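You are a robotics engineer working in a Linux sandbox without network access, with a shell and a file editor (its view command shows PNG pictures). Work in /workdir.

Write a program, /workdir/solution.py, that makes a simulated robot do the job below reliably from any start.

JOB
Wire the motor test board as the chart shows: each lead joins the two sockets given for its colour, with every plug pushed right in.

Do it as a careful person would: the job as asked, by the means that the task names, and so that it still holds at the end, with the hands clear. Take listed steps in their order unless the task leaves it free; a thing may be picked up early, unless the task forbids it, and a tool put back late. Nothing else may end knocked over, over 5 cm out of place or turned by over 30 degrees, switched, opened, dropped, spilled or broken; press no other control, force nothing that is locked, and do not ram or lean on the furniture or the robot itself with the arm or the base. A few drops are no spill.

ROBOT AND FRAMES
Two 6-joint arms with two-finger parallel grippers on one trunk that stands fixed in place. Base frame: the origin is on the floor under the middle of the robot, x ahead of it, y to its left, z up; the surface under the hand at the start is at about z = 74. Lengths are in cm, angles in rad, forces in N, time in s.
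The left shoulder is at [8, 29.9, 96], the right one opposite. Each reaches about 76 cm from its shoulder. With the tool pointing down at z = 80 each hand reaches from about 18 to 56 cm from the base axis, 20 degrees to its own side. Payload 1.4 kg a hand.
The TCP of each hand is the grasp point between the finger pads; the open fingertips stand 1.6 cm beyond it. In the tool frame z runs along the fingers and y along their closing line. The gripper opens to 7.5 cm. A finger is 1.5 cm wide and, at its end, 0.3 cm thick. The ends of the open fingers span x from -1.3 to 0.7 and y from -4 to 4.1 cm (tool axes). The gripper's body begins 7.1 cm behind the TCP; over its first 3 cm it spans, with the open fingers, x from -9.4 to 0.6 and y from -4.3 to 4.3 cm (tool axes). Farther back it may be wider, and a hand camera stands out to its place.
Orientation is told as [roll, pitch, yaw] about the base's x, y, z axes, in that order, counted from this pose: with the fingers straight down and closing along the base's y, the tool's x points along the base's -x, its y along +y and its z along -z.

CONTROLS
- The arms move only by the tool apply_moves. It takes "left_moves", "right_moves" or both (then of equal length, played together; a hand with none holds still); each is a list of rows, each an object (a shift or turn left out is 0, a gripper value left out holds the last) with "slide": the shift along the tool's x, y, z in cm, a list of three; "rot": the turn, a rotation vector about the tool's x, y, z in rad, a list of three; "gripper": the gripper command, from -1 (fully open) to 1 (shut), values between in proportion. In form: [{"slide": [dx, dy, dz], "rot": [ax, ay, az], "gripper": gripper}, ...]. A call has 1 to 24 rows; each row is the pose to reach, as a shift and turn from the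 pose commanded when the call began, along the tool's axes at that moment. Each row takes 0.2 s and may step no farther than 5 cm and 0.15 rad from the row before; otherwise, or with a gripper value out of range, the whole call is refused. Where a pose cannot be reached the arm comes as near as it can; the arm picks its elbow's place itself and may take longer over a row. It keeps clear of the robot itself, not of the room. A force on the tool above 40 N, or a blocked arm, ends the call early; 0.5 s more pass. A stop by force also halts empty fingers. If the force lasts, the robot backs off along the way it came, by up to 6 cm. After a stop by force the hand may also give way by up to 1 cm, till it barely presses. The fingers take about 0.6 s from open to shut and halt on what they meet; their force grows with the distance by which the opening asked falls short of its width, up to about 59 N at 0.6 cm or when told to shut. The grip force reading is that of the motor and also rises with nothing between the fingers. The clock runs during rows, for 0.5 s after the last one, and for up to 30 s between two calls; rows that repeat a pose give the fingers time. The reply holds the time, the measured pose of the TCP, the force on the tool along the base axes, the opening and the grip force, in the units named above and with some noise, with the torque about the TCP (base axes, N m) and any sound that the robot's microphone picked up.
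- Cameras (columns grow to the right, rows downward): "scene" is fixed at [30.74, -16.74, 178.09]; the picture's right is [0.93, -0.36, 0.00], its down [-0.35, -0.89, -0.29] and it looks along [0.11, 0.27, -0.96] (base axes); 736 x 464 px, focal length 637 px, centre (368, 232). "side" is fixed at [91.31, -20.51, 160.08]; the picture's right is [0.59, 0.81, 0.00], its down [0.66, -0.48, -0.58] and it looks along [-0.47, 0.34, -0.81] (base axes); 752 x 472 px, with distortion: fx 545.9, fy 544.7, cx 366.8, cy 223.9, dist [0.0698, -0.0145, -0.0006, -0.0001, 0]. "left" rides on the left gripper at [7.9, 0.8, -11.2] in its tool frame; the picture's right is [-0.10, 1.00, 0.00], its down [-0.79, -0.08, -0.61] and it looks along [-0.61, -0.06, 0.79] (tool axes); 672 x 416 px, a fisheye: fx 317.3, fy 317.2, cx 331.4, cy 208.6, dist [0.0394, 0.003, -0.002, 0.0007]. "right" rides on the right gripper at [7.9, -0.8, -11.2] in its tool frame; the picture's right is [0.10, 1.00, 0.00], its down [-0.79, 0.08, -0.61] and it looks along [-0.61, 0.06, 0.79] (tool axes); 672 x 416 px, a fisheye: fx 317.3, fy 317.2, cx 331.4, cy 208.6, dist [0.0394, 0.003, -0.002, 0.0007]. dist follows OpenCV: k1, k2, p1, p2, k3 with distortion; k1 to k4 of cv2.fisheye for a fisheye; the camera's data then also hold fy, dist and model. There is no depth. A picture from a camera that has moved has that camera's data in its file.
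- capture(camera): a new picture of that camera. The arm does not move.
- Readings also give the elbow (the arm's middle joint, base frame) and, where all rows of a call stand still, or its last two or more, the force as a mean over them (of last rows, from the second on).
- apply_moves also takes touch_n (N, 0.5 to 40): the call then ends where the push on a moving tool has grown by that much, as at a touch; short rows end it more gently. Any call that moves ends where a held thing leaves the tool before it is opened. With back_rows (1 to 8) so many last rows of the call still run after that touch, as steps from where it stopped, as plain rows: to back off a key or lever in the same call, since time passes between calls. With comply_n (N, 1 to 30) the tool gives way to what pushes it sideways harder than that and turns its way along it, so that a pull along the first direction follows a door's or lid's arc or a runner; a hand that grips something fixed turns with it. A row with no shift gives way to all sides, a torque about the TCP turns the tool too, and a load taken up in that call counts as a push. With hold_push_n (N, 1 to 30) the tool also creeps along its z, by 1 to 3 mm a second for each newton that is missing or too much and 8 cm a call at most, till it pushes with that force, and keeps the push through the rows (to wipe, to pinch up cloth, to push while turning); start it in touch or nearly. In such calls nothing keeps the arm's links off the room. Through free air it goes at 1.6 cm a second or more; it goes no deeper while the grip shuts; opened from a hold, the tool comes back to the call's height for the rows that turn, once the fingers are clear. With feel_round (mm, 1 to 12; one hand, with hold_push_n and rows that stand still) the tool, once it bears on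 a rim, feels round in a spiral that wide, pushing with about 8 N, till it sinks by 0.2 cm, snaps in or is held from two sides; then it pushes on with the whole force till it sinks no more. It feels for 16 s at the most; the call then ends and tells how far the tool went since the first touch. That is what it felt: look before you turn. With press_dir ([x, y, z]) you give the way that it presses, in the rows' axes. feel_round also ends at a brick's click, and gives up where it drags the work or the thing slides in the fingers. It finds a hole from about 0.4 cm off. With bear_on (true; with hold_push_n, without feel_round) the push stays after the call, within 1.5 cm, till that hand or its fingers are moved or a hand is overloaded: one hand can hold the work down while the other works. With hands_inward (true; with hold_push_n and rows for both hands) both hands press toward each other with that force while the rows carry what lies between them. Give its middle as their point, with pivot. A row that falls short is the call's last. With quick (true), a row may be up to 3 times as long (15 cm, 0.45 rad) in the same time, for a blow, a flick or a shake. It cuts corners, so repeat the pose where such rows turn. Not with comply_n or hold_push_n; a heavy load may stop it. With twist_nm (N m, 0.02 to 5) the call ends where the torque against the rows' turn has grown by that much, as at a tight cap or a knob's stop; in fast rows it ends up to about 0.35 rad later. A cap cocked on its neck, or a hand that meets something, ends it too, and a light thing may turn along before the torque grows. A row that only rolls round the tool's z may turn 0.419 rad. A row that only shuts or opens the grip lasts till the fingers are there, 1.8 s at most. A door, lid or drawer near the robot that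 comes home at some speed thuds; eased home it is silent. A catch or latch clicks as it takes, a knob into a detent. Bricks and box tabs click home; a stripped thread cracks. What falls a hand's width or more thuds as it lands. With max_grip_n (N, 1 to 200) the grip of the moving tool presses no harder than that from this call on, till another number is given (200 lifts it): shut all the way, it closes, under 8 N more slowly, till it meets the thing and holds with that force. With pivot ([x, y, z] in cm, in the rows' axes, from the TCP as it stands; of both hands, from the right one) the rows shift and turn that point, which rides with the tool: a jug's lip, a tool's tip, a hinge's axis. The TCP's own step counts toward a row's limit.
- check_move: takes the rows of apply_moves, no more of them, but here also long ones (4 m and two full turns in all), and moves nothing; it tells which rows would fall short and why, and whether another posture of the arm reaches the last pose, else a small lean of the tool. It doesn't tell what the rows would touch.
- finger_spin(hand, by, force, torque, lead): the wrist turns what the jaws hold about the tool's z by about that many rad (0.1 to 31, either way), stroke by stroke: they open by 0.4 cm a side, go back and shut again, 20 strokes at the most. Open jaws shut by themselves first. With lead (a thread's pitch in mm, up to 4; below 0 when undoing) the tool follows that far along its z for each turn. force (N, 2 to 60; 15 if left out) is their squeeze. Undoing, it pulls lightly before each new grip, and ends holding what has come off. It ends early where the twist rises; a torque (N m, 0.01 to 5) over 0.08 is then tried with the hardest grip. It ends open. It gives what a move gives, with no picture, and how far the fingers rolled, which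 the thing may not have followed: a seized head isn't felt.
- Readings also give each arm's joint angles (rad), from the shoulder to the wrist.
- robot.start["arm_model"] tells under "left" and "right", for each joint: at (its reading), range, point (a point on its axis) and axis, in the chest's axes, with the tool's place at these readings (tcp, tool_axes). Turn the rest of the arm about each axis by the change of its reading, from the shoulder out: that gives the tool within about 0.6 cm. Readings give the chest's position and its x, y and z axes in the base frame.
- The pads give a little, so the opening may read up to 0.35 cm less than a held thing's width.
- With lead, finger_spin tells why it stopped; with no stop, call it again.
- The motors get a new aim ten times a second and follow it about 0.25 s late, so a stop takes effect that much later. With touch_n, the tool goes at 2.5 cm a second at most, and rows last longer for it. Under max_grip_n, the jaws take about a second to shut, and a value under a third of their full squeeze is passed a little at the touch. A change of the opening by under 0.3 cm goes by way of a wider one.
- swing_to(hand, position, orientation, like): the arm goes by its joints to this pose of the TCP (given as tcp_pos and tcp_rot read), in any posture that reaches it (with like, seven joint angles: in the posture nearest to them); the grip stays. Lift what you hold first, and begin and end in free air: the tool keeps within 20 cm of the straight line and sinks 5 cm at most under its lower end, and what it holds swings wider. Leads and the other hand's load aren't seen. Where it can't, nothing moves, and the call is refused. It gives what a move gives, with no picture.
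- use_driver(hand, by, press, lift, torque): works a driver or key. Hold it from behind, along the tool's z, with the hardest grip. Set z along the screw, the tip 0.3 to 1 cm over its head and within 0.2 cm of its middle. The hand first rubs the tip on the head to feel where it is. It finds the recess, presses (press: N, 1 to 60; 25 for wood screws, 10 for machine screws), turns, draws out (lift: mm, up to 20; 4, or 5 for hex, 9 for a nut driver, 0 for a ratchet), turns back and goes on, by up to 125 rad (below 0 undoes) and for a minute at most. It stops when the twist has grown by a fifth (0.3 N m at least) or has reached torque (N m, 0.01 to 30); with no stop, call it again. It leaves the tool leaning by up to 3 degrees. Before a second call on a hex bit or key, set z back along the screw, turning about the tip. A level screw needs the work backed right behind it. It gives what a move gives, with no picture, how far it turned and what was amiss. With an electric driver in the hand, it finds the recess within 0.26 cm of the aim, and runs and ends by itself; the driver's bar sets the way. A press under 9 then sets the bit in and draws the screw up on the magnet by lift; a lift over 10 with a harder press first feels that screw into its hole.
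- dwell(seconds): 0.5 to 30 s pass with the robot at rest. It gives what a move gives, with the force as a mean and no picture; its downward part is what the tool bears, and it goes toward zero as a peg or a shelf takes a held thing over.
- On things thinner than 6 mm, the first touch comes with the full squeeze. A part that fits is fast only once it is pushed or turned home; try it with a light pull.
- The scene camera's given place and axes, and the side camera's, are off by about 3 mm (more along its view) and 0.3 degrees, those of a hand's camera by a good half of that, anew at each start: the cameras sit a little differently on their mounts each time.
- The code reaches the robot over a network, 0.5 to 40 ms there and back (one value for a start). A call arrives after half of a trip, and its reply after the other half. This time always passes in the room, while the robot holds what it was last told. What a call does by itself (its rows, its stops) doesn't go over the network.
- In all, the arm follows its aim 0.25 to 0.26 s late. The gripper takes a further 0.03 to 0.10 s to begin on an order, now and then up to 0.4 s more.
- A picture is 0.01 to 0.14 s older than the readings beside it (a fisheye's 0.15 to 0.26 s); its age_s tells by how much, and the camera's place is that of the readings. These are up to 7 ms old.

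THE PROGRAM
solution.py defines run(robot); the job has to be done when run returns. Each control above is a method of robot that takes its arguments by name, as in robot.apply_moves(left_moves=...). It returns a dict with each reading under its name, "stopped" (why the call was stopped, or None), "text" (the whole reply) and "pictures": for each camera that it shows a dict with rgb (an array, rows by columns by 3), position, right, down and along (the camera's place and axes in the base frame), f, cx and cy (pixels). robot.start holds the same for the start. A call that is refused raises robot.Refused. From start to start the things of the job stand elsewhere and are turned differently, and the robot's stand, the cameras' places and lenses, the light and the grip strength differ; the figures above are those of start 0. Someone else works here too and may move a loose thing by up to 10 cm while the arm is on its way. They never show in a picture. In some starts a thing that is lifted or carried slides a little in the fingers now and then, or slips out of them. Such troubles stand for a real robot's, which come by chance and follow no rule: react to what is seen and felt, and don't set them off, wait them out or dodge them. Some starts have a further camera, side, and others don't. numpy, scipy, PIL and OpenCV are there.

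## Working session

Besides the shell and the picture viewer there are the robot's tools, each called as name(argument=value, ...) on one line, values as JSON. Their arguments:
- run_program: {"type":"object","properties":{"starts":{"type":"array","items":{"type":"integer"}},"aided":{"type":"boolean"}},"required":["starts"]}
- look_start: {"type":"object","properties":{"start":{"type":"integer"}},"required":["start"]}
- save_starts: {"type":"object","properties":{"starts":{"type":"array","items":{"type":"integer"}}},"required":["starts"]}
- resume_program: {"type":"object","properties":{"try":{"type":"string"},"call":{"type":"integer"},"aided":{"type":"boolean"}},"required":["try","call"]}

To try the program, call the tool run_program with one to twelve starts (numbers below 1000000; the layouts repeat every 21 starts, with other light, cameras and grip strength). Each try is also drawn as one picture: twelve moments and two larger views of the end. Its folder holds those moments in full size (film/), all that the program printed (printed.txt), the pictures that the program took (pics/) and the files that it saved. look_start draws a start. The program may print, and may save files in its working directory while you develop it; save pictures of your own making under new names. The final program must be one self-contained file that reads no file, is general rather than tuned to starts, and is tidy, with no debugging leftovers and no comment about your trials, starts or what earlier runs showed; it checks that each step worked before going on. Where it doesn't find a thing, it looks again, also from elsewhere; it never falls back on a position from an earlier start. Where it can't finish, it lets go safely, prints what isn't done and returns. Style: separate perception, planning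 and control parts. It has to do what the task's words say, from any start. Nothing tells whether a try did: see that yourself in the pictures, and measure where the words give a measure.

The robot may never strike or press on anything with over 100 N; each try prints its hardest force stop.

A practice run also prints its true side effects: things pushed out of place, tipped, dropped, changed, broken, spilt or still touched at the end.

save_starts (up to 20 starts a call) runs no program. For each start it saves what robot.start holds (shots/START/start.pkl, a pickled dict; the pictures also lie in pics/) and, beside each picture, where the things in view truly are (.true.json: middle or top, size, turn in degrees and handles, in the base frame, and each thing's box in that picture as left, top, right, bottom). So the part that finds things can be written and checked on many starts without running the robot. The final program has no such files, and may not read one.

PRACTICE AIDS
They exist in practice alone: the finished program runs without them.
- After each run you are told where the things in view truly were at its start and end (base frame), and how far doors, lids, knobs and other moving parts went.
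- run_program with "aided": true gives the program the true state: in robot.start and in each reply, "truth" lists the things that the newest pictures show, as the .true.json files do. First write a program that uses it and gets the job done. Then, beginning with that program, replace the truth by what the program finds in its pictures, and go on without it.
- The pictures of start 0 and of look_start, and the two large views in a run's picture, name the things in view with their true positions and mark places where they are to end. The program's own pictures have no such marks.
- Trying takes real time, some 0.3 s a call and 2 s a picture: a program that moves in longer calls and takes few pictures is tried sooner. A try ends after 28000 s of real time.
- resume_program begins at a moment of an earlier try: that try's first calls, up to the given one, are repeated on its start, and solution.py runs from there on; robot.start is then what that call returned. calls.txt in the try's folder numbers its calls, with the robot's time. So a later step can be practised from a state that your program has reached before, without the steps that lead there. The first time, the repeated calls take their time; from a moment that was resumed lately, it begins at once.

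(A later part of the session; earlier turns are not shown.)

```bash
cd /workdir; cat src/00* src/10_geometry.py src/20_view.py src/21_board.py
```

```text
"""Wire the motor test board as its chart shows.

Each plug is taken from the bench with the hand leaning along it, stood upright, measured in the
fingers by both hand cameras, set over its socket by eye and pushed home under force control.
Lengths are in cm, angles in rad, forces in N.
"""
import copy
import itertools
from dataclasses import dataclass

import cv2
import numpy as np
from scipy.optimize import least_squares
from scipy.spatial.transform import Rotation

# ----------------------------------------------------------------------------------------------
# Geometry
# ----------------------------------------------------------------------------------------------

AHEAD, LEFT, UP = np.eye(3)
TOOL_DOWN = np.diag([-1.0, 1.0, -1.0])
HANDS = ("left", "right")
SIDE = {"left": 1.0, "right": -1.0}
OTHER = {"left": "right", "right": "left"}
DEG = np.pi / 180


def norm(v):
    return np.linalg.norm(v, axis=-1)


def unit(v):
    v = np.asarray(v, float)
    return v / (norm(v)[..., None] + 1e-12)


def cross(a, b):
    a, b = np.asarray(a), np.asarray(b)
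    return a[..., [1, 2, 0]] * b[..., [2, 0, 1]] - a[..., [2, 0, 1]] * b[..., [1, 2, 0]]


def turn(v):
    """Rotation matrix of a rotation vector."""
    return cv2.Rodrigues(np.asarray(v, float))[0]


def turn_of(R):
    """Rotation vector of a rotation matrix."""
    return Rotation.from_matrix(R).as_rotvec()


def heading(angle):
    return np.array([np.cos(angle), np.sin(angle), 0.0])


def orthonormal(M):
    u, _, vt = np.linalg.svd(np.asarray(M, float))
    return u @ vt


def tool_axes(z, x):
    """Axes with this z, and x as near as can be to the one given."""
    z = unit(z)
    x = unit(x - z * (x @ z))
    return np.array([x, cross(z, x), z]).T


class Pose:
    """A frame: its origin p and its axes, the columns of R."""

    def __init__(self, p, R):
        self.p, self.R = np.asarray(p, float), np.asarray(R, float)

    def __mul__(self, other):
        return Pose(self.p + self.R @ other.p, self.R @ other.R)

    def inv(self):
        return Pose(-self.R.T @ self.p, self.R.T)

    def out(self, points):
        """Points of this frame, told in the outer one."""
        return np.asarray(points, float) @ self.R.T + self.p

    def into(self, points):
        """Points of the outer frame, told in this one."""
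        return (np.asarray(points, float) - self.p) @ self.R

    def shifted(self, d):
        return Pose(self.p + d, self.R)

    def moved(self, twist):
        """Shifted by twist[:3] and turned about its own origin by twist[3:] (outer axes)."""
        return Pose(self.p + twist[:3], turn(twist[3:]) @ self.R)

    def twist_to(self, other):
        return np.r_[other.p - self.p, turn_of(other.R @ self.R.T)]


def box_distance(points, low, high):
    """Signed distance of points from a box."""
    d = np.maximum(np.asarray(low) - points, points - np.asarray(high))
    return norm(np.maximum(d, 0)) + np.minimum(d.max(axis=-1), 0)


# ----------------------------------------------------------------------------------------------
# The shapes of the things
# ----------------------------------------------------------------------------------------------

# Board frame: origin in the middle of the row of sockets, x to the back, y to the left, z up.
MODULES = ("FUSE", "BATTERY", "SWITCH", "MOTOR", "METER")
TERMINALS = (("IN", "OUT"), ("+", "-"), ("IN", "OUT"), ("+", "-"), ("+", "-"))
MODULE_PITCH, SOCKET_GAP, PANEL_HEIGHT = 9.6, 4.2, 4.0
BENCH_Z = 74.0
SOCKET_NAMES = [f"{m} {t}" for m, pair in zip(MODULES, TERMINALS) for t in pair]
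SOCKETS = np.array([[0, (2 - k) * MODULE_PITCH + s * SOCKET_GAP / 2, 0]
                    for k in range(5) for s in (1, -1)])
BOARD_SOLIDS = (
    ((-4.3, -24.7, -9), (10.3, 24.7, -2.8)),  # base plate
    ((-3.0, -23.5, -9), (9.0, 23.5, 0.0)),  # modules
    ((3.5, -23.0, -9), (9.0, 23.0, 2.5)),  # fuse, battery holder, lever, dial
    ((3.5, -13.5, -9), (9.0, -6.0, 4.5)),  # motor
    ((17.0, -40.0, -9), (50.0, 40.0, 40.0)),  # chart
)

BODY_LENGTH, BODY_WIDTH, PIN_LENGTH, SLEEVE_LENGTH = 3.0, 1.2, 1.6, 0.8
PIN_TIP = BODY_LENGTH / 2 + PIN_LENGTH  # from the middle of a plug's body
LYING_Z = BENCH_Z + BODY_WIDTH / 2
CABLE_LENGTH = 33.0

FULL_OPENING = 7.5
CAMERA_IN_TOOL = np.array([7.9, 0.0, -11.2])
CAMERA_DIP = 52.3 * DEG  # of its view, under the level, with the tool straight down
# Cuts through a finger: tool z, least x, greatest x, thickness.
FINGER_CUTS = np.array([[1.45, -0.5, 0.7, 0.3], [0.0, -1.8, 0.7, 0.6], [-2.0, -3.5, 0.7, 1.15],
                        [-3.7, -5.0, 0.7, 1.8], [-4.9, -7.0, 0.7, 2.25], [-5.6, -9.3, 0.7, 2.55],
                        [-7.0, -9.4, 0.7, 2.55]])
HAND_BODY = np.array(list(itertools.product((-9.4, -4.4, 0.7), (-4.5, 0, 4.5), (-7.1, -10.0))))
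HAND_MOTOR = np.array([(-4.4 + 3.3 * np.cos(a), 3.3 * np.sin(a), z)
                       for a in np.arange(6) * np.pi / 3 for z in (-10, -17)])
HAND_CAMERA = np.vstack([CAMERA_IN_TOOL + 2.0 * np.vstack([np.eye(3), -np.eye(3)]), (1.0, 0, -12.0)])


def finger_points(opening, side):
    """Corners of the cuts through one finger, in the tool frame."""
    return np.array([[x, side * (opening / 2 + y), z] for z, x0, x1, thick in FINGER_CUTS
                     for x in (x0, x1) for y in (0, thick)])


def hand_pieces(opening):
    """The corners of convex pieces that make up a hand, in the tool frame."""
    fingers = [finger_points(opening, side) for side in (1, -1)]
    return [finger[i:i + 8] for finger in fingers for i in range(0, len(finger) - 4, 4)] \
        + [HAND_BODY, HAND_MOTOR, HAND_CAMERA]


def hand_points(opening):
    return np.vstack([finger_points(opening, 1), finger_points(opening, -1), HAND_BODY, HAND_MOTOR,
                      HAND_CAMERA])


# ----------------------------------------------------------------------------------------------
# Perception: cameras
# ----------------------------------------------------------------------------------------------

class View:
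    """A picture with its camera's pose and lens."""

    _ray_tables = {}

    def __init__(self, picture):
        axes = np.array([picture["right"], picture["down"], picture["along"]]).T
        self.pose = Pose(picture["position"], orthonormal(axes))
        self.focal = np.array([picture["f"], picture.get("fy", picture["f"])])
        self.centre = np.array([picture["cx"], picture["cy"]])
        self.fisheye = picture.get("model") == "fisheye"
        self.dist = np.array(picture.get("dist", np.zeros(5)), float)
        self.rgb = np.ascontiguousarray(picture["rgb"])
        self.hidden = np.zeros(self.rgb.shape[:2], bool)  # where the robot is in the way

    def at(self, pose):
        view = copy.copy(self)
        view.pose = pose
        return view

    def project(self, points):
        x, y, z = np.moveaxis(self.pose.into(points), -1, 0)
        k = self.dist
        if self.fisheye:
            r = np.hypot(x, y) + 1e-9
            t = np.minimum(np.arctan2(r, z), 1.7)
            s = t * t
            gain = t * (1 + s * (k[0] + s * (k[1] + s * (k[2] + s * k[3])))) / r
            return np.stack([x * gain, y * gain], -1) * self.focal + self.centre
        z = np.maximum(z, 1e-3)
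        x, y = x / z, y / z
        s = np.minimum(x * x + y * y, 1.5)
        gain = 1 + s * (k[0] + s * (k[1] + s * k[4]))
        return np.stack([x * gain + 2 * k[2] * x * y + k[3] * (s + 2 * x * x),
                         y * gain + 2 * k[3] * x * y + k[2] * (s + 2 * y * y)],
                        -1) * self.focal + self.centre

    def rays(self, pixels):
        m = np.asarray(pixels, float).reshape(-1, 1, 2)
        K = np.array([[self.focal[0], 0, self.centre[0]], [0, self.focal[1], self.centre[1]],
                      [0, 0, 1]])
        flat = (cv2.fisheye.undistortPoints if self.fisheye else cv2.undistortPoints)(m, K, self.dist)
        return unit(np.c_[flat[:, 0], np.ones(len(m))]) @ self.pose.R.T

    def fine_rays(self):
        """The rays through a grid twice as fine as the pixels, in the camera's axes."""
        key = (*self.focal, *self.centre)
        if key not in self._ray_tables:
            height, width = self.rgb.shape[:2]
            grid = np.dstack(np.meshgrid(np.arange(2 * width), np.arange(2 * height))) / 2 - 0.25
            rays = self.rays(grid) @ self.pose.R
            self._ray_tables[key] = rays.reshape(2 * height, 2 * width, 3).astype(np.float32)
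        return self._ray_tables[key]

    def hide(self, corners, margin=3):
        """Mark the convex body with these corners as being in the way."""
        corners = np.asarray(corners)
        pairs = corners[:, None] + (corners - corners[:, None]) * np.array([0, 0.25, 0.5])[:, None, None, None]
        ahead = pairs.reshape(-1, 3)[self.pose.into(pairs.reshape(-1, 3))[:, 2] > 0.3]
        if len(ahead):
            hull = cv2.convexHull(np.clip(self.project(ahead), -3000, 3000).astype(np.int32))
            cover = self.hidden.astype(np.uint8)
            cv2.fillConvexPoly(cover, hull, 1)
            cv2.polylines(cover, [hull], True, 1, 2 * margin)
            self.hidden = cover > 0

    def on_level(self, pixels, z):
        rays = self.rays(pixels)
        return self.pose.p + rays * ((z - self.pose.p[2]) / rays[:, 2:])

    def sample(self, points, image=None):
        """The picture (or an image of its size) at a two-dimensional array of points."""
        uv = self.project(points).astype(np.float32)
        return cv2.remap(self.rgb if image is None else image, uv, None, cv2.INTER_LINEAR)


# ----------------------------------------------------------------------------------------------
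# Perception: the board
# ----------------------------------------------------------------------------------------------

PAINTS = ((210, 205, 172), (50, 49, 47), (163, 163, 161), (80, 110, 140), (225, 148, 40))
LETTER_WIDTHS = {"E": 0.667, "F": 0.611, "I": 0.278, "M": 0.833, "O": 0.778, "S": 0.667,
                 "T": 0.611, "W": 0.944, "Y": 0.667, "+": 0.55, "-": 0.5}
SKETCH_STEP, SKETCH_CORNER = 0.05, np.array([4.5, 25.0])  # cm a pixel; the back left corner


def draw_word(canvas, word, x, y, size, room, ink):
    """Bold capitals, centred on a point of the board; size and room in cm."""
    widths = np.array([LETTER_WIDTHS.get(letter, 0.722) for letter in word])
    size = min(size, room / widths.sum())
    left = y + size * widths.sum() / 2
    for letter, width in zip(word, widths * size):
        glyph = np.zeros((220, 220), np.uint8)
        cv2.putText(glyph, letter, (30, 170), cv2.FONT_HERSHEY_SIMPLEX, 5, 255, 24)
        u, v, w, h = cv2.boundingRect(glyph)
        margin = size * (0.06 if letter in "BEFHINMRU" else 0.025)
        low, high = {"+": (-0.23, 0.27), "-": (0.04, 0.26)}.get(letter, (-0.36, 0.36))
        v0, u0 = np.round((SKETCH_CORNER - (x + high * size, left - margin)) / SKETCH_STEP).astype(int)
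        v1, u1 = np.round((SKETCH_CORNER - (x + low * size, left - width + margin)) / SKETCH_STEP).astype(int)
        cover = cv2.resize(glyph[v:v + h, u:u + w], (u1 - u0, v1 - v0), interpolation=cv2.INTER_AREA)
        canvas[v0:v1, u0:u1] += (cover[..., None] / 255) * (ink - canvas[v0:v1, u0:u1])
        left -= width


def sketch_board():
    """The modules' tops from above: red, green, blue and where that much is known."""
    x, y = np.meshgrid(SKETCH_CORNER[0] - SKETCH_STEP * (np.arange(170) + 0.5),
                       SKETCH_CORNER[1] - SKETCH_STEP * (np.arange(1000) + 0.5), indexing="ij")
    canvas, known = np.full(x.shape + (3,), 55.0), np.zeros(x.shape)
    for k, (name, marks, paint) in enumerate(zip(MODULES, TERMINALS, PAINTS)):
        middle = SOCKETS[2 * k:2 * k + 2, 1].mean()
        top = (np.abs(y - middle) < 4.2) & (x > -3.0)
        canvas[top], known[top & (x < 3.8)] = paint, 255
        ink = np.full(3, 25.0 if paint[0] > 200 else 240.0)
        draw_word(canvas, name, 2.82, middle, 1.8, 7.1, ink)
        for socket, mark, ring in zip(SOCKETS[2 * k:], marks, ((180, 55, 50), (40, 40, 38))):
            draw_word(canvas, mark, -1.82, socket[1], 1.8 if mark.isalpha() else 2.3, 2.9, ink)
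            radius = np.hypot(x, y - socket[1])
            for limit, colour in ((0.76, (225, 220, 210)), (0.65, ring), (0.2, (20, 18, 18))):
                canvas[radius < limit] = colour
    return cv2.GaussianBlur(np.dstack([canvas, known]).astype(np.float32), (0, 0), 1.0)


class BoardEye:
    """Matches a sketch of the board to pictures."""

    # Patches of the sketch: x, y and their half sizes.
    WHOLE = [(0.4, y, 3.4, 4.2) for y in SOCKETS[:, 1].reshape(5, 2).mean(1)]
    FINE = ([(0, y, 1.05, 1.2) for y in SOCKETS[:, 1]] + [(-1.85, y, 0.9, 1.7) for y in SOCKETS[:, 1]]
            + [(2.8, y + d, 0.95, 1.35) for _, y, _, _ in WHOLE for d in (2.4, 0, -2.4)])

    def __init__(self):
        self.sketch = sketch_board()

    def _draw(self, view, board):
        """The sketch as this camera would see it."""
        camera = board.inv() * view.pose
        rays = view.fine_rays() @ camera.R.T.astype(np.float32)
        reach = np.float32(camera.p[2]) / np.maximum(-rays[..., 2:], 1e-4)
        spots = (np.float32(SKETCH_CORNER - camera.p[:2]) - rays[..., :2] * reach) / SKETCH_STEP - 0.5
        drawn = cv2.remap(self.sketch, np.clip(spots[..., ::-1], -9, 9999), None, cv2.INTER_LINEAR)
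        drawn = cv2.resize(drawn, view.rgb.shape[1::-1], interpolation=cv2.INTER_AREA)
        known = ((drawn[..., 3] > 250) & ~view.hidden).astype(np.float32)
        return cv2.GaussianBlur(np.ascontiguousarray(drawn[..., :3]), (0, 0), 0.7), known

    def _match(self, view, board, patches, radius, least):
        """Board points of the patches that are found within a radius (pixels), and their pixels."""
        drawn, known = self._draw(view, board)
        photo = cv2.copyMakeBorder(view.rgb.astype(np.float32), *[radius] * 4, cv2.BORDER_REPLICATE)
        points, pixels = [], []
        for x, y, dx, dy in patches:
            outline = view.project(board.out([(x + a * dx, y + b * dy, 0) for a, b in
                                              ((1, 1), (1, -1), (-1, -1), (-1, 1))]))
            u0, v0 = np.maximum(np.floor(outline.min(0)), 0).astype(int)
            u1, v1 = np.minimum(np.ceil(outline.max(0)) + 1, view.rgb.shape[1::-1]).astype(int)
            if min(u1 - u0, v1 - v0) < 4:
                continue
            mask = np.zeros((v1 - v0, u1 - u0), np.float32)
            cv2.fillConvexPoly(mask, np.round(outline - (u0, v0)).astype(np.int32), 1.0)
            mask *= known[v0:v1, u0:u1]
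            if mask.sum() < max(40, 0.5 * cv2.contourArea(outline.astype(np.float32))):
                continue
            scores = np.nan_to_num(cv2.matchTemplate(
                photo[v0:v1 + 2 * radius, u0:u1 + 2 * radius], drawn[v0:v1, u0:u1],
                cv2.TM_CCOEFF_NORMED, mask=mask), nan=0, posinf=0, neginf=0)
            shift = peak_of(scores, least)
            if shift is not None:
                points.append((x, y, 0))
                pixels.append(view.project(board.out(points[-1])) + shift - radius)
        return np.reshape(points, (-1, 3)), np.reshape(pixels, (-1, 2))

    def locate(self, view):
        """The board's pose from a picture of all of it, and how many patches bear it out."""
        x, y = np.meshgrid(np.arange(75, 25, -0.25), np.arange(55, -55, -0.25), indexing="ij")
        small = cv2.resize(self.sketch[15:150, :, :3], None, fx=0.2, fy=0.2, interpolation=cv2.INTER_AREA)
        best, board = -1, None
        for yaw in np.arange(-24, 25, 2) * DEG:
            frame = Pose((BENCH_Z + PANEL_HEIGHT) * UP, turn(yaw * UP))
            flat = view.sample(frame.out(np.dstack([x, y, 0 * x]))).astype(np.float32)
            _, score, _, (u, v) = cv2.minMaxLoc(cv2.matchTemplate(flat, small, cv2.TM_CCOEFF_NORMED))
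            if score > best:
                corner = np.r_[SKETCH_CORNER - (15 * SKETCH_STEP + 0.125, 0.125), 0]
                best, board = score, frame * Pose(np.array([x[v, u], y[v, u], 0]) - corner, np.eye(3))
        for radius in (5, 3):
            points, pixels = self._match(view, board, self.FINE, radius, 0.5)
            if len(points) < 8:
                return board, 0
            fit = least_squares(lambda d: (view.project(board.moved(np.r_[d[:2], 0, 0, 0, d[2]]).out(points))
                                           - pixels).ravel(), np.zeros(3), loss="cauchy")
            board = board.moved(np.r_[fit.x[:2], 0, 0, 0, fit.x[2]])
        return board, int((norm(fit.fun.reshape(-1, 2)) < 1.2).sum())

    def fix(self, view, board, doubt):
        """The view with its camera where the board shows it to be, or None. The doubt scales how
        far that may be from where it is thought to be."""
        spread = np.array([0.4] * 3 + [0.015] * 3) * doubt
        twist, seen = np.zeros(6), view
        stages = ((self.WHOLE, int(14 * doubt), 0.4, 3.0), (self.FINE, 7, 0.55, 0.8), (self.FINE, 3, 0.55, 0.35))
        for patches, radius, least, noise in stages:
            points, pixels = self._match(seen, board, patches, radius, least)
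            if not len(points):
                continue

            def errors(d):
                e = (view.at(view.pose.moved(d)).project(board.out(points)) - pixels) / noise
                size = norm(e)[:, None] + 1e-9
                return np.r_[(e * np.sqrt(4 * np.log1p(size ** 2 / 4)) / size).ravel(), d / spread]
            fit = least_squares(errors, twist, x_scale=spread)
            twist, seen = fit.x, view.at(view.pose.moved(fit.x))
        good = norm(seen.project(board.out(points)) - pixels) < 1.0
        seen.dev = (points, pixels, good)  #DEV
        return seen if good.sum() >= 7 and np.ptp(points[good, 0]) > 1 else None


def peak_of(scores, least):
    """Column and row of the best score, to a part of a pixel; None if it is poor or at the rim."""
    _, best, _, (u, v) = cv2.minMaxLoc(scores)
    if best < least or not (0 < u < scores.shape[1] - 1 and 0 < v < scores.shape[0] - 1):
        return None
    return np.array([at + 0.5 * (a - c) / (a - 2 * b + c - 1e-9)
                     for at, (a, b, c) in ((u, scores[v, u - 1:u + 2]), (v, scores[v - 1:v + 2, u]))])cat: 'src/00*': No such file or directory
```

```bash
cd /workdir; cat src/22_plugs.py src/23_outline.py src/30_kinematics.py
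```

```text
# ----------------------------------------------------------------------------------------------
# Perception: plugs
# ----------------------------------------------------------------------------------------------

# For each coloured lead: hue, its tolerance (degrees) and the saturation at which it begins.
HUES = {"red": (4, 15, 0.2), "yellow": (54, 13, 0.3), "green": (130, 45, 0.13), "blue": (224, 17, 0.15)}
COLOURS = (*HUES, "black")


def ramp(x, low, high):
    return np.clip((x - low) / (high - low), 0, 1)


@dataclass
class Plug:
    """A plug: the middle of its body, the way its pin points, and how well the pictures match."""
    colour: str
    centre: np.ndarray
    axis: np.ndarray
    score: float = 0.0

    @property
    def tip(self):
        return self.centre + PIN_TIP * self.axis

    @property
    def tail(self):
        return self.centre - (BODY_LENGTH / 2 + SLEEVE_LENGTH) * self.axis

    def seen_from(self, frame):
        return Plug(self.colour, frame.into(self.centre), self.axis @ frame.R, self.score)

    def carried_by(self, frame):
        return Plug(self.colour, frame.out(self.centre), frame.R @ self.axis, self.score)


class Evidence:
    """For each pixel of a view, how much it looks like each lead and like a bright pin (0 to 1)."""

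    def __init__(self, view, distance):
        self.view, self.maps, self._votes = view, {}, {}
        scale = view.focal[0] / distance  # pixels a cm
        rgb = view.rgb.astype(np.float32)
        hue, saturation, value = cv2.split(cv2.cvtColor(rgb, cv2.COLOR_RGB2HSV))
        chroma, coloured = saturation * value, 0
        near = np.ones((2 * int(0.35 * scale) + 1,) * 2)
        for colour, (middle, width, least) in HUES.items():
            like = np.exp(-(((hue - middle + 180) % 360 - 180) / width) ** 4) \
                * ramp(chroma / (value + 12), least, least + 0.15)
            strength = like * chroma
            self.maps[colour] = ramp(strength / (cv2.dilate(strength, near) + 6), 0.15, 0.7)
            coloured = np.maximum(coloured, like)
        plain = 1 - cv2.dilate(coloured, np.ones((3, 3)))
        ratio = self._against_ground(rgb, plain * ~view.hidden, scale)
        lighter, cooler = ratio.mean(axis=2), cv2.GaussianBlur(ratio[..., 2] - ratio[..., 0], (0, 0), 0.7)
        self.maps["black"] = np.maximum(ramp(-lighter, 0.08, 0.45), ramp(cooler, 0.04, 0.12)) * plain
        self.maps["pin"] = ramp(lighter, 0.05, 0.45) * plain

    @staticmethod
    def _against_ground(rgb, usable, scale):
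        """The logarithm of each pixel over the ground round it."""
        size, level = rgb.shape[1::-1], np.log(rgb + 8)
        weight = usable
        for layer, tolerance in ((level.mean(axis=2) - 4.2, 0.15), (level[..., 2] - level[..., 0], 0.08)):
            coded = np.clip(128 + 80 * layer[::4, ::4], 0, 255).astype(np.uint8)
            usual = (cv2.resize(cv2.medianBlur(coded, 2 * int(scale) + 1), size) - 127.5) / 80
            weight = weight * np.exp(-((layer - usual) / tolerance) ** 2)
        weight = (weight + 1e-3).astype(np.float32)[..., None]
        small = cv2.resize(np.dstack([level * weight, weight]), None, fx=0.25, fy=0.25, interpolation=cv2.INTER_AREA)
        ground = cv2.resize(cv2.GaussianBlur(small, (0, 0), 0.4 * scale), size)
        return level - ground[..., :3] / ground[..., 3:]

    def votes(self, colour):
        """Three layers: for (0.5) or against (-0.5) the lead, the same for a pin, and in view."""
        if colour not in self._votes:
            layers = np.dstack([self.maps[colour] - 0.5, self.maps["pin"] - 0.5, np.ones_like(self.maps["pin"])])
            self._votes[colour] = (layers * ~self.view.hidden[..., None]).astype(np.float32)
        return self._votes[colour]


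def edge_weights(outline, blur, where):
    """Weights just inside (adding up to 1) and just outside (to -1) of a signed distance's zero."""
    w = -outline * np.exp(-0.5 * (outline / blur) ** 2) * where
    return np.where(w > 0, w / w[w > 0].sum(), -w / w[w < 0].sum()).astype(np.float32)


def plug_parts(along, across):
    """Weights over a plug's picture for its two sides, front, shoulders, tail and pin."""
    end, off = BODY_LENGTH / 2, np.abs(across)
    flank, within = off - BODY_WIDTH / 2 - 0.05, np.abs(along) < end - 0.1
    return np.array([
        edge_weights(flank, 0.3, within & (across > 0.15)),
        edge_weights(flank, 0.3, within & (across < -0.15)),
        edge_weights(along - end, 0.4, off < 0.6),
        edge_weights(-along - end, 0.35, (off > 0.4) & (off < 0.65)),
        edge_weights(off - np.interp(along, (-2.6, -1.5), (0.26, 0.45)), 0.3, (along < -1.7) & (along > -3.5)),
        edge_weights(off - 0.24, 0.25, (along > end + 0.3) & (along < PIN_TIP))])


class PlugEye:
    """Finds plugs and fits their poses to several views at once."""

    ALONG, ACROSS = np.arange(-3.4, 3.3, 0.2), np.arange(-1.4, 1.41, 0.175)
    SHARES = np.array([0.22, 0.22, 0.22, 0.08, 0.13, 0.13])  # of the parts, in a plug's score
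    STEP = 0.2  # cm a pixel, of the plan in which plugs are sought

    def __init__(self):
        self.parts = plug_parts(*np.meshgrid(self.ALONG, self.ACROSS, indexing="ij")).reshape(6, -1).T
        u, v = np.meshgrid(*[np.arange(-19, 20) * self.STEP] * 2, indexing="ij")
        self.yaws = np.arange(32) * np.pi / 16
        self.filters = [plug_parts(u * np.cos(a) + v * np.sin(a), v * np.cos(a) - u * np.sin(a))
                        * self.SHARES[:, None, None].astype(np.float32) for a in self.yaws]

    def scores(self, evidence, colour, centres, axes):
        """For each pose and part, how well one view bears it out (1 at best) and how much of it is
        in view."""
        view = evidence.view
        sight = unit(centres - view.pose.p)
        side = cross(axes, sight)
        slant = np.minimum(np.abs((axes * sight).sum(1)) / (norm(side) + 1e-6), 1.5)
        along = self.ALONG + 0.5 * slant[:, None] * np.interp(
            self.ALONG, (-2.6, -1.5, 1.5, 3.1), (0, -1, 1, 0))
        spine = view.project(centres[:, None] + along[..., None] * axes[:, None])
        rib = (view.project(centres + 0.5 * unit(side)) - view.project(centres - 0.5 * unit(side)))
        uv = (spine[:, :, None] + self.ACROSS[:, None] * rib[:, None, None]).reshape(len(centres), -1, 2)
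        votes = cv2.remap(evidence.votes(colour), uv.astype(np.float32), None, cv2.INTER_LINEAR)
        return (np.c_[votes[..., 0] @ self.parts[:, :5], votes[..., 1] @ self.parts[:, 5]],
                votes[..., 2] @ np.abs(self.parts) / 2)

    def _joint(self, evidences, colour, centres, axes):
        """Sharper views count for more."""
        total, seen = 0, 0
        for evidence in evidences:
            weight = min(evidence.view.focal[0] / norm(centres[0] - evidence.view.pose.p), 16) ** 2
            score, part = self.scores(evidence, colour, centres, axes)
            total, seen = total + weight * score, seen + weight * part
        return total, seen

    def fit(self, evidences, colour, poses_of, spread, cost=None, rounds=9, tries=90):
        """The best plug among those that poses_of makes of small numbers, of about this spread."""
        random = np.random.default_rng(0)
        middle, scatter = np.zeros(len(spread)), np.diag(np.square(spread, dtype=float))
        scale = max(self._joint(evidences, colour, *poses_of(middle[None]))[1][0] @ self.SHARES, 30.0)
        for _ in range(rounds):
            trials = random.multivariate_normal(middle, scatter, tries)
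            centres, axes = poses_of(trials)
            value = self._joint(evidences, colour, centres, axes)[0] @ self.SHARES / scale
            value = value - (cost(centres, axes) if cost else 0)
            best = trials[np.argsort(-value)[:tries // 6]]
            middle, scatter = best.mean(0), 0.3 * scatter + 0.9 * np.cov(best.T)
        centres, axes = poses_of(middle[None])
        total, seen = self._joint(evidences, colour, centres, axes)
        parts = total[0] / np.maximum(seen[0], 30.0)
        plug = Plug(colour, centres[0], axes[0], float(parts @ self.SHARES + parts[[0, 1, 2, 4]].min()) / 2)
        plug.parts = parts  #DEV
        return plug

    def refine(self, evidences, plug, reach=0.25, rise=0.25):
        """A loose plug's pose near a guess; where the views leave it open, it lies level and low."""
        side = unit(cross(UP, plug.axis))

        def poses_of(x):
            return plug.centre + x[:, :3], unit(plug.axis + x[:, 3:4] * side + x[:, 4:] * cross(plug.axis, side))

        def cost(centres, axes):
            lift = centres[:, 2] - LYING_Z
            sunk = np.maximum(np.abs(axes[:, 2]) * BODY_LENGTH / 2 - lift, 0)
            return 0.04 * np.minimum(np.abs(lift), 1) + 0.15 * np.abs(axes[:, 2]) + 0.5 * sunk
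        return self.fit(evidences, plug.colour, poses_of, [reach, reach, rise, 0.12, 0.4 * rise], cost)

    def plan(self, evidences, colour, points):
        """The views' mean votes at a grid of points."""
        total = sum(evidence.view.sample(points, evidence.votes(colour))
                    * (evidence.view.focal[0] / norm(points - evidence.view.pose.p)[..., None]) ** 2
                    for evidence in evidences)
        return (total[..., :2] / np.maximum(total[..., 2:], 10)).astype(np.float32)

    def search(self, evidences, colour, frame, low, high, count):
        """The likeliest plugs in a rectangle of a level frame, at its height."""
        x, y = np.meshgrid(np.arange(low[0], high[0], self.STEP), np.arange(low[1], high[1], self.STEP),
                           indexing="ij")
        points = frame.out(np.dstack([x, y, 0 * x]))
        plan = self.plan(evidences, colour, points)
        responses = np.array([cv2.filter2D(plan[..., 0], -1, f[:5].sum(0)) + cv2.filter2D(plan[..., 1], -1, f[5])
                              for f in self.filters])
        best, found = responses.max(axis=0), []
        for _ in range(count):
            i, j = np.unravel_index(best.argmax(), best.shape)
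            if best[i, j] < 0.17:
                break
            axis = frame.R @ heading(self.yaws[responses[:, i, j].argmax()])
            found.append(max((self.refine(evidences, Plug(colour, points[i, j], way)) for way in (axis, -axis)),
                             key=lambda plug: plug.score))
            best[norm(points - points[i, j]) < 2.2] = 0
        return sorted(found, key=lambda plug: -plug.score)


# ----------------------------------------------------------------------------------------------
# Perception: a plug's outline, for one that is held or stands in a socket
# ----------------------------------------------------------------------------------------------

def outline(sight):
    """Stretches of a plug's outline, as seen along this line of its own frame (x along the pin, y and
    z through the flats): their ends, and their outward normals."""
    rounding, stretches = 0.12, []
    core = np.array([BODY_LENGTH, BODY_WIDTH, BODY_WIDTH]) / 2 - rounding
    for edge, half, pieces in zip(np.eye(3), core, (3, 2, 2)):
        for normal in np.outer((1, -1), unit(cross(edge, sight))):
            middle = np.sign(normal) * core * (1 - edge) + rounding * normal
            marks = middle + np.outer(np.linspace(-half, half, pieces + 1), edge)
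            stretches += [(a, b, normal) for a, b in zip(marks, marks[1:])]
    side, slant = unit(cross(AHEAD, sight)), sight[0] / norm(sight[1:])
    root, collar = BODY_LENGTH / 2 + 0.1 + 0.6 * max(slant, 0), BODY_LENGTH / 2 + 0.1 - 0.6 * min(slant, 0)
    for normal in (side, -side):
        marks = np.outer(np.linspace(root, PIN_TIP - 0.15, 3), AHEAD) + 0.2 * normal
        stretches += [(a, b, normal) for a, b in zip(marks, marks[1:])]
        stretches.append((0.31 * normal - collar * AHEAD,
                          0.24 * normal - (BODY_LENGTH / 2 + SLEEVE_LENGTH) * AHEAD, normal))
    forward = unit(AHEAD - sight * sight[0])
    tip = (PIN_TIP - 0.2) * AHEAD + 0.18 * forward
    return np.array(stretches + [(tip - 0.12 * side, tip + 0.12 * side, forward)])


class OutlineView:
    """Tells how well a view shows edges along the outline of a plug near a given frame."""

    SAMPLES = 5

    def __init__(self, view, frame):
        self.view = view
        a, b, normals = outline(unit(-frame.into(view.pose.p))).transpose(1, 0, 2)
        self.points = a[:, None] + (b - a)[:, None] * ((np.arange(self.SAMPLES) + 0.5) / self.SAMPLES)[:, None]
        first, last, beside = (view.project(frame.out(p)) for p in (a, b, a + 0.1 * normals))
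        across = unit((last - first) @ [[0, 1], [-1, 0]])
        self.normals = (across * np.sign(((beside - first) * across).sum(1))[:, None]).astype(np.float32)
        self.weights = norm(last - first)
        self.level = np.log(view.rgb.astype(np.float32) + 20)
        self.visible = cv2.blur((~view.hidden).astype(np.float32), (3, 3))
        self._slopes = {}

    def slopes(self, blur):
        if blur not in self._slopes:
            smooth = cv2.GaussianBlur(self.level, (0, 0), blur)
            self._slopes[blur] = [cv2.Sobel(smooth, -1, *way) * (self.visible * np.hypot(blur, 0.8) / 3.2)[..., None]
                                  for way in ((1, 0), (0, 1))]
        return self._slopes[blur]

    def strengths(self, origins, axes, blur):
        """For each pose and stretch, how clear an edge there is (0 to 1)."""
        points = origins[:, None] + self.points.reshape(-1, 3) @ axes.transpose(0, 2, 1)
        uv = self.view.project(points).astype(np.float32)
        dx, dy = (cv2.remap(slope, uv, None, cv2.INTER_LINEAR).reshape(len(uv), -1, self.SAMPLES, 3).mean(2)
                  for slope in self.slopes(blur))
        nx, ny = self.normals.T[..., None]
        step = np.maximum(norm(dx * nx + dy * ny) - 0.5 * norm(dx * ny - dy * nx), 0)
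        return step / (step + 0.5)

    def in_view(self, frame):
        return self.view.sample(frame.out(self.points), self.visible).mean(1)


def fit_outline(views, guess, tool, spread):
    """The pose of a plug whose flats lie along a tool's y. The guess is told in the tool's frame; the
    spread is how far off it may be, along the plug, across the fingers' gap and along it (cm), and in
    pitch and yaw."""
    frame = tool * Pose(guess.centre, np.roll(tool_axes(guess.axis, LEFT), 1, axis=1))
    eyes, spread = [OutlineView(view, frame) for view in views], np.array(spread)
    scale = [np.maximum(eye.in_view(frame) @ eye.weights, 30) for eye in eyes]

    def poses_of(x):
        R = Rotation.from_rotvec(np.c_[0 * x[:, 0], x[:, 3:]]).as_matrix()
        return frame.out(x[:, :3] + 1.2 * (AHEAD - R[..., 0])), frame.R @ R

    def matches(x, blur):
        return np.array([eye.strengths(*poses_of(x), blur) @ eye.weights / s for eye, s in zip(eyes, scale)])
    random = np.random.default_rng(0)
    best = np.zeros((1, 5))
    for step, blur, count in ((1, 2.0, 3000), (0.4, 2.0, 900), (0.25, 1.3, 900), (0.15, 1.3, 600), (0.1, 0.7, 600),
                              (0.06, 0.7, 400), (0.03, 0.7, 400), (0.015, 0.7, 400)):
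        trials = np.vstack([best, best[random.integers(len(best), size=count)]
                            + random.normal(size=(count, 5)) * spread * step])
        value = matches(trials, blur).mean(0) - 0.015 * np.log1p((trials / spread) ** 2).sum(1)
        best = trials[np.argsort(-value)[:count // 25]]
    (origin,), (axes,) = poses_of(best[:1])
    plug = Plug(guess.colour, origin, axes[:, 0], float(matches(best[:1], 0.7).min()))
    plug.parts, plug.dev = matches(best[:1], 0.7)[:, 0], (eyes, Pose(origin, axes))  #DEV
    return plug


# ----------------------------------------------------------------------------------------------
# The arms: kinematics and the error of their readings
# ----------------------------------------------------------------------------------------------

JOINTS = [0, 1, 3, 4, 5, 6]
HAND_BALLS = np.array([(-0.3, 0, 0.3, 2), (-1.5, 0, -2.8, 3), (-1.8, 2, -7.5, 3.4), (-1.8, -2, -7.5, 3.4),
                       (-6.8, 2, -7.5, 3.4), (-6.8, -2, -7.5, 3.4), (-4.4, 0, -13, 4), (3, 0, -12, 2),
                       (*CAMERA_IN_TOOL, 2.5)])
JOINT_STIFFNESS = np.array([300.0, 350.0, 300.0, 11.0, 11.0, 10.0])  # N m / rad


class Chain:
    """Forward and inverse kinematics of one arm, as its motors tell them."""

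    def __init__(self, model, chest):
        self.rest = np.array(model["at"])[JOINTS]
        self.low, self.high = np.array(model["range"])[JOINTS].T
        self.points = chest.out(np.array(model["point"])[JOINTS])
        self.axes = unit(np.array(model["axis"])[JOINTS]) @ chest.R.T
        self.tool = chest * Pose(model["tcp"], orthonormal(np.array(model["tool_axes"]).T))

    def frames(self, q):
        """The tool's pose, and a point and the axis of each joint."""
        R, t = np.eye(3), np.zeros(3)
        points, axes = np.empty((6, 3)), np.empty((6, 3))
        for j in range(6):
            points[j], axes[j] = R @ self.points[j] + t, R @ self.axes[j]
            step = turn(self.axes[j] * (q[j] - self.rest[j]))
            t = t + R @ (self.points[j] - step @ self.points[j])
            R = R @ step
        return Pose(t, R) * self.tool, points, axes

    def forward(self, q):
        return self.frames(q)[0]

    def jacobian(self, q, point=np.zeros(3)):
        """Of a point given in the tool frame."""
        tool, points, axes = self.frames(q)
        return np.vstack([cross(axes, tool.out(point) - points).T, axes.T])

    def inverse(self, goal, q, margin=0.0):
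        """Joint angles near q that reach the goal, and by how much they miss it."""
        q, weight = np.array(q, float), np.array([1, 1, 1, 20, 20, 20])
        for _ in range(40):
            tool, points, axes = self.frames(q)
            error = np.r_[goal.p - tool.p, cv2.Rodrigues(goal.R @ tool.R.T)[0].ravel()] * weight
            if norm(error) < 0.004:
                break
            J = np.vstack([cross(axes, tool.p - points).T, 20 * axes.T])
            step = np.linalg.solve(J.T @ J + 0.5 * np.eye(6), J.T @ error)
            new = np.clip(q + step * min(1, 0.5 / np.abs(step).max()),
                          self.low + margin, self.high - margin)
            if np.abs(new - q).max() < 1e-5:
                break
            q = new
        return q, norm(error)

    def posture(self, goal, margin=0.08):
        """Elbow-up joint angles for the goal, clear of the joints' ends, or None."""
        wrist = goal.out([-4.4, 0, -18]) - self.points[0]
        for bends in ((0.6, 1.5, 0.6), (0.0, 2.5, -0.4)):
            q = np.array([np.arctan2(wrist[1], wrist[0]) * self.axes[0, 2], *bends, 1.57, 0.0])
            tool, _, axes = self.frames(q)
            q[5] = np.clip(turn_of(goal.R @ tool.R.T) @ axes[5], -1.9, 1.9)
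            q, miss = self.inverse(goal, q, margin)
            if miss < 0.05 and q[2] > 0.35:
                return q
        return None

    def skeleton(self, q):
        """Balls (centres, radii) that hold the arm and its hand."""
        tool, points, _ = self.frames(q)
        links = [a + (b - a) * t for a, b in ((points[1], points[2]), (points[2], points[3]))
                 for t in (0.25, 0.5, 0.75, 1.0)]
        return (np.vstack([links, points[4], tool.out(HAND_BALLS[:, :3])]),
                np.r_[[4.5] * 7, 5.4, 5.7, HAND_BALLS[:, 3]])


class Calibration:
    """Learns from looks at the board where a tool truly is for given motor readings."""

    NOISE = np.array([0.15] * 3 + [0.006] * 3)

    def __init__(self, chain):
        self.chain = chain
        self.spread = np.r_[[0.01] * 3, [0.04] * 3, [0.01] * 2, [0.03] * 3, [0.5] * 3, [0.5] * 3,
                            [0.01] * 3]
        self.normal = np.diag(self.spread ** -2.0)
        self.evidence = np.zeros(len(self.spread))
        self.weights = np.zeros(len(self.spread))
        self.latest = None

    def _basis(self, q):
        """Tool twists of joint offsets, of sag under gravity, and of base and tool offsets."""
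        tool, points, axes = self.chain.frames(q)
        J = np.vstack([cross(axes, tool.p - points).T, axes.T])
        lever = cross(tool.out([-4.0, 0, -10.0]) - points, -UP)
        load = np.einsum("ij,ij->i", lever, axes) / np.array([1, 40, 30, 12, 8, 2])
        offsets = np.zeros((6, 9))
        offsets[:3, :3], offsets[:3, 3:6], offsets[3:, 6:] = np.eye(3), tool.R, tool.R
        return np.hstack([J, (J * load)[:, 1:], offsets])

    def add(self, q, twist):
        A = self._basis(q)
        self.normal += A.T @ (A / self.NOISE[:, None] ** 2)
        self.evidence += A.T @ (twist / self.NOISE ** 2)
        self.weights = np.linalg.solve(self.normal, self.evidence)
        self.latest = (np.array(q), twist - A @ self.weights)

    def twist(self, q):
        """From the pose as read to the true one; the latest look counts fully near its posture."""
        twist = self._basis(q) @ self.weights
        if self.latest is not None:
            twist = twist + self.latest[1] * np.exp(-(norm(q - self.latest[0]) / 0.6) ** 2)
        return twist
```

```bash
cd /workdir; cat src/40_planning.py
```

```text
# ----------------------------------------------------------------------------------------------
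# Planning: poses
# ----------------------------------------------------------------------------------------------

LEAN = 30 * DEG  # of the hand along a lying plug
GRIP_BACK, GRIP_RISE = 0.75, 1.1  # of the TCP, from the middle of the plug
OPENING = 2.5
LOOK_RISE = 4.5  # of the hand over its grasp, for a last look
STATION = np.array([-7.0, 0, 4.0])  # of the pin's tip from its socket, while the plug is measured


@dataclass(frozen=True)
class Grasp:
    """The hand leans back over the cable, with its camera on the side of the pin. It may be swung
    off the plug's line and heeled over to one side."""
    lean: float = LEAN
    swing: float = 0.0
    heel: float = 0.0
    narrow: bool = False

    @property
    def opening(self):
        return OPENING - 0.5 * self.narrow + 0.7 * abs(self.swing)

    @property
    def awkwardness(self):
        return (self.swing / 0.4) ** 2 + (self.heel / 0.25) ** 2 + abs(self.lean - LEAN) / 0.15 + 0.6 * self.narrow

    def pose(self, plug):
        axis = turn(self.swing * UP) @ plug.axis
        up = turn(self.heel * axis) @ unit(UP - axis * axis[2])
        R = tool_axes(axis * np.sin(self.lean) - up * np.cos(self.lean), axis)
        pose = Pose(plug.centre - GRIP_BACK * plug.axis + GRIP_RISE * up, R)
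        tips = pose.out([finger_points(self.opening, side)[:4] for side in (1, -1)])
        return pose.shifted(max(0.0, plug.centre[2] - BODY_WIDTH / 2 + 0.1 - tips[..., 2].min()) * UP)


GRASPS = [Grasp(*np.array(angles) * DEG, narrow) for *angles, narrow in itertools.product(
    (30, 26), (0, 10, -10, 20, -20, 30, -30), (0, 8, -8, 16, -16), (False, True))]


def well_held(colour):
    """A plug as the plainest grasp holds it, in the tool frame."""
    plug = Plug(colour, LYING_Z * UP, AHEAD)
    return plug.seen_from(Grasp().pose(plug))


def holding_pose(held, tip, yaw, dip=np.pi / 2):
    """The tool's pose in which the held plug has its tip at a point and dips under the level by this
    much, while the hand's camera faces this way."""
    axis = -heading(yaw) * np.cos(dip) - UP * np.sin(dip)
    R = tool_axes(axis, heading(yaw + np.pi / 2)) @ tool_axes(held.axis, LEFT).T
    return Pose(tip - R @ held.tip, R)


def look_pose(eye, target, above, aside=0.0):
    """The tool's pose with its camera at a point, seeing the target this far above the middle of its
    picture, and turned this far to the left of it."""
    sight = unit(target - eye)
    ahead = turn(aside * UP) @ unit(sight * (1, 1, 0))
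    lean = CAMERA_DIP + above - np.arcsin(-sight[2])
    R = tool_axes(ahead * np.sin(lean) - UP * np.cos(lean), -ahead * np.cos(lean) - UP * np.sin(lean))
    return Pose(eye - R @ CAMERA_IN_TOOL, R)


def cable_needed(a, b):
    """About how much cable it takes to join two plugs without a sharp bend."""
    return norm((a.tail - 2.0 * a.axis) - (b.tail - 2.0 * b.axis)) + 4.0


@dataclass
class Stop:
    """A true pose of a tool, and the joints' readings there."""
    pose: Pose
    q: np.ndarray

    def towards(self, other, part):
        return Stop(self.pose.moved(part * self.pose.twist_to(other.pose)), self.q + part * (other.q - self.q))


def paced(ways, stride, swing=0.125):
    """Ways of equal length in steps of at most a stride, a swing and a joint's pace; gentle at the
    ends."""
    def effort(a, b):
        twist = a.pose.twist_to(b.pose)
        return max(norm(twist[:3]) / stride, norm(twist[3:]) / swing, np.abs(a.q - b.q).max() / 0.2, 1e-6)
    total = np.r_[0, np.cumsum(np.max([list(map(effort, way, way[1:])) for way in ways.values()], axis=0))]
    steps = np.r_[0.5, np.ones(int(total[-1])), 0.5]
    marks = np.interp(np.cumsum(steps)[:-1] / steps.sum() * total[-1], total, np.arange(len(total)))
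    return {hand: [way[int(at)].towards(way[int(at) + 1], at % 1) for at in marks] + way[-1:]
            for hand, way in ways.items()}


# ----------------------------------------------------------------------------------------------
# Planning: room, routes and the order of the work
# ----------------------------------------------------------------------------------------------

class Planner:
    """Knows the board and what stands in it, and plans for both arms."""

    def __init__(self, arms, board):
        self.arms, self.board = arms, board
        self.seated = {}  # the colour in each filled socket

    @property
    def yaw(self):
        return turn_of(self.board.R)[2]

    def socket(self, index):
        return self.board.out(SOCKETS[index])

    def standing(self, colour, index):
        """A plug as it stands in a socket."""
        return Plug(colour, self.socket(index) + BODY_LENGTH / 2 * UP, -UP)

    def room(self, pose, opening, held=None):
        """The least distance of a hand and its plug from the board, the plugs in it and the bench."""
        points = pose.out(np.vstack([hand_points(opening)] + ([held.tip] if held else [])))
        solids = BOARD_SOLIDS + tuple((SOCKETS[i] - (0.8, 0.8, 0), SOCKETS[i] + (0.8, 0.8, 5)) for i in self.seated)
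        low, high = np.array(solids).transpose(1, 0, 2)
        fingertips = norm(points - pose.p) < 4.5
        return min(box_distance(self.board.into(points)[:, None], low, high).min(),
                   (points[:, 2] - BENCH_Z + 2.0 * fingertips).min())

    def stop(self, hand, pose, margin=0.05):
        """The stop at a pose, or None if that is out of reach."""
        arm = self.arms[hand]
        q = arm.chain.posture(pose, 0.0)
        if q is None:
            return None
        q, miss = arm.chain.inverse(arm.as_read(pose, q), q, margin)
        return Stop(pose, q) if miss < 0.05 else None

    def here(self, hand):
        return Stop(self.arms[hand].pose, self.arms[hand].q)

    def apart(self, stops):
        """The gap between the two arms."""
        (a, ra), (b, rb) = (self.arms[hand].chain.skeleton(stops[hand].q) for hand in HANDS)
        return (norm(a[:, None] - b) - ra[:, None] - rb).min()

    def clear_of(self, hand, stop, others, gap=2.0):
        return all(self.apart({hand: stop, OTHER[hand]: other}) > gap for other in others)

    def cable_used(self, stops):
        """The most cable that a held plug needs to the other end of its lead, where that is fast."""
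        held = [arm.held.carried_by(stops[hand].pose) for hand, arm in self.arms.items() if arm.held]
        ends = held + [self.standing(colour, index) for index, colour in self.seated.items()]
        return max((cable_needed(a, b) for a in held for b in ends if a is not b and a.colour == b.colour),
                   default=0.0)

    def route(self, hand, goal, bulge):
        """Stops on a way that keeps clear of the board. The TCP goes straight, or over a hump, while
        the tool turns as the joints would; the way may bulge to the hand's own side."""
        arm, start, best = self.arms[hand], self.here(hand), None

        def room(stop):
            return self.room(stop.pose, min(arm.opening, OPENING + 0.5), arm.held)
        need = min(2.0, room(start), room(goal)) - 0.2
        s = np.linspace(0, 1, 25)
        joints = start.q + s[:, None] * (goal.q - start.q)
        first, last = (turn_of(stop.pose.R @ arm.chain.forward(stop.q).R.T) for stop in (start, goal))
        turns = [turn(first + t * (last - first)) @ arm.chain.forward(q).R for t, q in zip(s, joints)]
        for hump in (0, 3 * UP, 6 * UP - 2 * AHEAD, 10 * UP - 4 * AHEAD):
            line = (start.pose.p + s[:, None] * (goal.pose.p - start.pose.p)
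                    + np.sin(np.pi * s)[:, None] * (hump + bulge * SIDE[hand] * LEFT))
            stops = []
            for p, R, q in zip(line, turns, joints):
                q, miss = arm.chain.inverse(arm.as_read(Pose(p, R), q), q, 0.04)
                stops.append(Stop(Pose(p, R) if miss < 0.05 else arm.as_true(arm.chain.forward(q), q), q))
            stops[0], stops[-1] = start, goal
            least = min(map(room, stops))
            if best is None or least > best[0]:
                best = least, stops
            if least >= need:
                break
        return best[1]

    def journey(self, goals, stride):
        """For each hand, a stop a row to its goal. They go round or wait for each other, to keep the
        arms apart and the cable slack. None if that can't be had."""
        starts = {hand: self.here(hand) for hand in HANDS}
        ends = (starts, {**starts, **goals})
        gap = min(2.0, *map(self.apart, ends)) - 1.0
        cable = max(CABLE_LENGTH - 1.0, *map(self.cable_used, ends)) + 0.5
        for bulge in (0, 2.5, 5, 8):
            routes = {hand: self.route(hand, goals[hand], bulge) if hand in goals else [starts[hand]] * 25
                      for hand in HANDS}
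            for wait, late in ((0, None), *itertools.product((5, 12, 24), HANDS)):
                ways = {hand: route[:1] * wait + route if hand == late else route + route[-1:] * wait
                        for hand, route in routes.items()}
                moments = (dict(zip(ways, stops)) for stops in zip(*ways.values()))
                if all(self.apart(stops) >= gap and self.cable_used(stops) <= cable for stops in moments):
                    return paced({hand: ways[hand] for hand in goals}, stride)
        return None

    def survey(self, hand, shift=(0, 0, 0)):
        """High over the leads, looking at them and at the board."""
        for back in (29, 27, 25, 22, 19):
            for height in (33, 30, 27):
                eye = self.board.out(np.array([-back, SIDE[hand] * 15, height]) + shift)
                stop = self.stop(hand, look_pose(eye, eye + self.board.R @ (1, 0, -1), -5 * DEG))
                if stop:
                    return stop
        return self.aside(hand)

    def aside(self, hand):
        return self.stop(hand, Pose((33, SIDE[hand] * 40, 97), TOOL_DOWN))

    def watch(self, hand, target, holder):
        """From beside a held plug, clear of the stops of the arm that holds it."""
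        for distance, rise, swing in itertools.product((24, 27, 30, 33), (28, 20, 36), (0, 10, -10, 20, 30)):
            way = turn(SIDE[hand] * swing * DEG * UP) @ self.board.R @ (SIDE[hand] * LEFT)
            eye = target + distance * (way * np.cos(rise * DEG) + UP * np.sin(rise * DEG))
            stop = self.stop(hand, look_pose(eye, target, 17 * DEG, -SIDE[hand] * 13 * DEG))
            if (stop and self.room(stop.pose, OPENING, self.arms[hand].held) > 2.0
                    and self.clear_of(hand, stop, holder, 2.0)):
                return stop
        return None

    def approach(self, hand, held, index):
        """How a plug is brought to a socket: the way the hand faces, and the stops of both hands
        while it is measured. None if that can't be done."""
        for yaw in self.yaw - SIDE[hand] * np.array([0, 10, -10, 20, 30, 40]) * DEG:
            station = self.socket(index) + self.board.R @ STATION
            before = self.stop(hand, holding_pose(held, station, yaw))
            home = self.stop(hand, holding_pose(held, self.socket(index) - PIN_LENGTH * UP, yaw), 0.2)
            if before and home and self.room(home.pose, OPENING) > 0:
                watch = self.watch(OTHER[hand], station, (before, home))
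                if watch:
                    return yaw, {hand: before, OTHER[hand]: watch}
        return None

    def grasp(self, hand, plug, grasps=GRASPS):
        """The plainest grasp that has room and is in reach, or None."""
        options = []
        for grasp in grasps:
            pose = grasp.pose(plug)
            room = self.room(pose, grasp.opening)
            if room > -0.1:
                options.append((grasp.awkwardness + 5 * max(0, 0.6 - room), grasp, pose))
        for _, grasp, pose in sorted(options, key=lambda option: option[0]):
            if self.stop(hand, pose) and self.stop(hand, pose.shifted(LOOK_RISE * UP)):
                return grasp
        return None

    def make_way(self, hand, others):
        """A stop clear of these stops of the other arm. A hand with a plug tips outward with it."""
        arm = self.arms[hand]
        if arm.held:
            plug = arm.held.carried_by(arm.pose)
            yaw = np.arctan2(-arm.pose.R[0, 1], arm.pose.R[1, 1])
            options = (self.stop(hand, holding_pose(
                arm.held, np.r_[plug.tip[:2], BENCH_Z + 2.5] + inward * dip * heading(yaw) - back * AHEAD, yaw, dip))
                for inward, dip, back in itertools.product((2.5, -6), np.array([35, 50, 65]) * DEG, (0, 3)))
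        else:
            options = (self.survey(hand, (0, SIDE[hand] * out, 0)) for out in (0, 8, 16, 24))
        if self.clear_of(hand, self.here(hand), others, 5.0 if arm.held and plug.axis[2] > -0.3 else 2.0):
            return self.here(hand)
        return next((stop for stop in options if stop and self.room(stop.pose, OPENING, arm.held) > 1.0
                     and self.clear_of(hand, stop, others, 3.0)), None)
```

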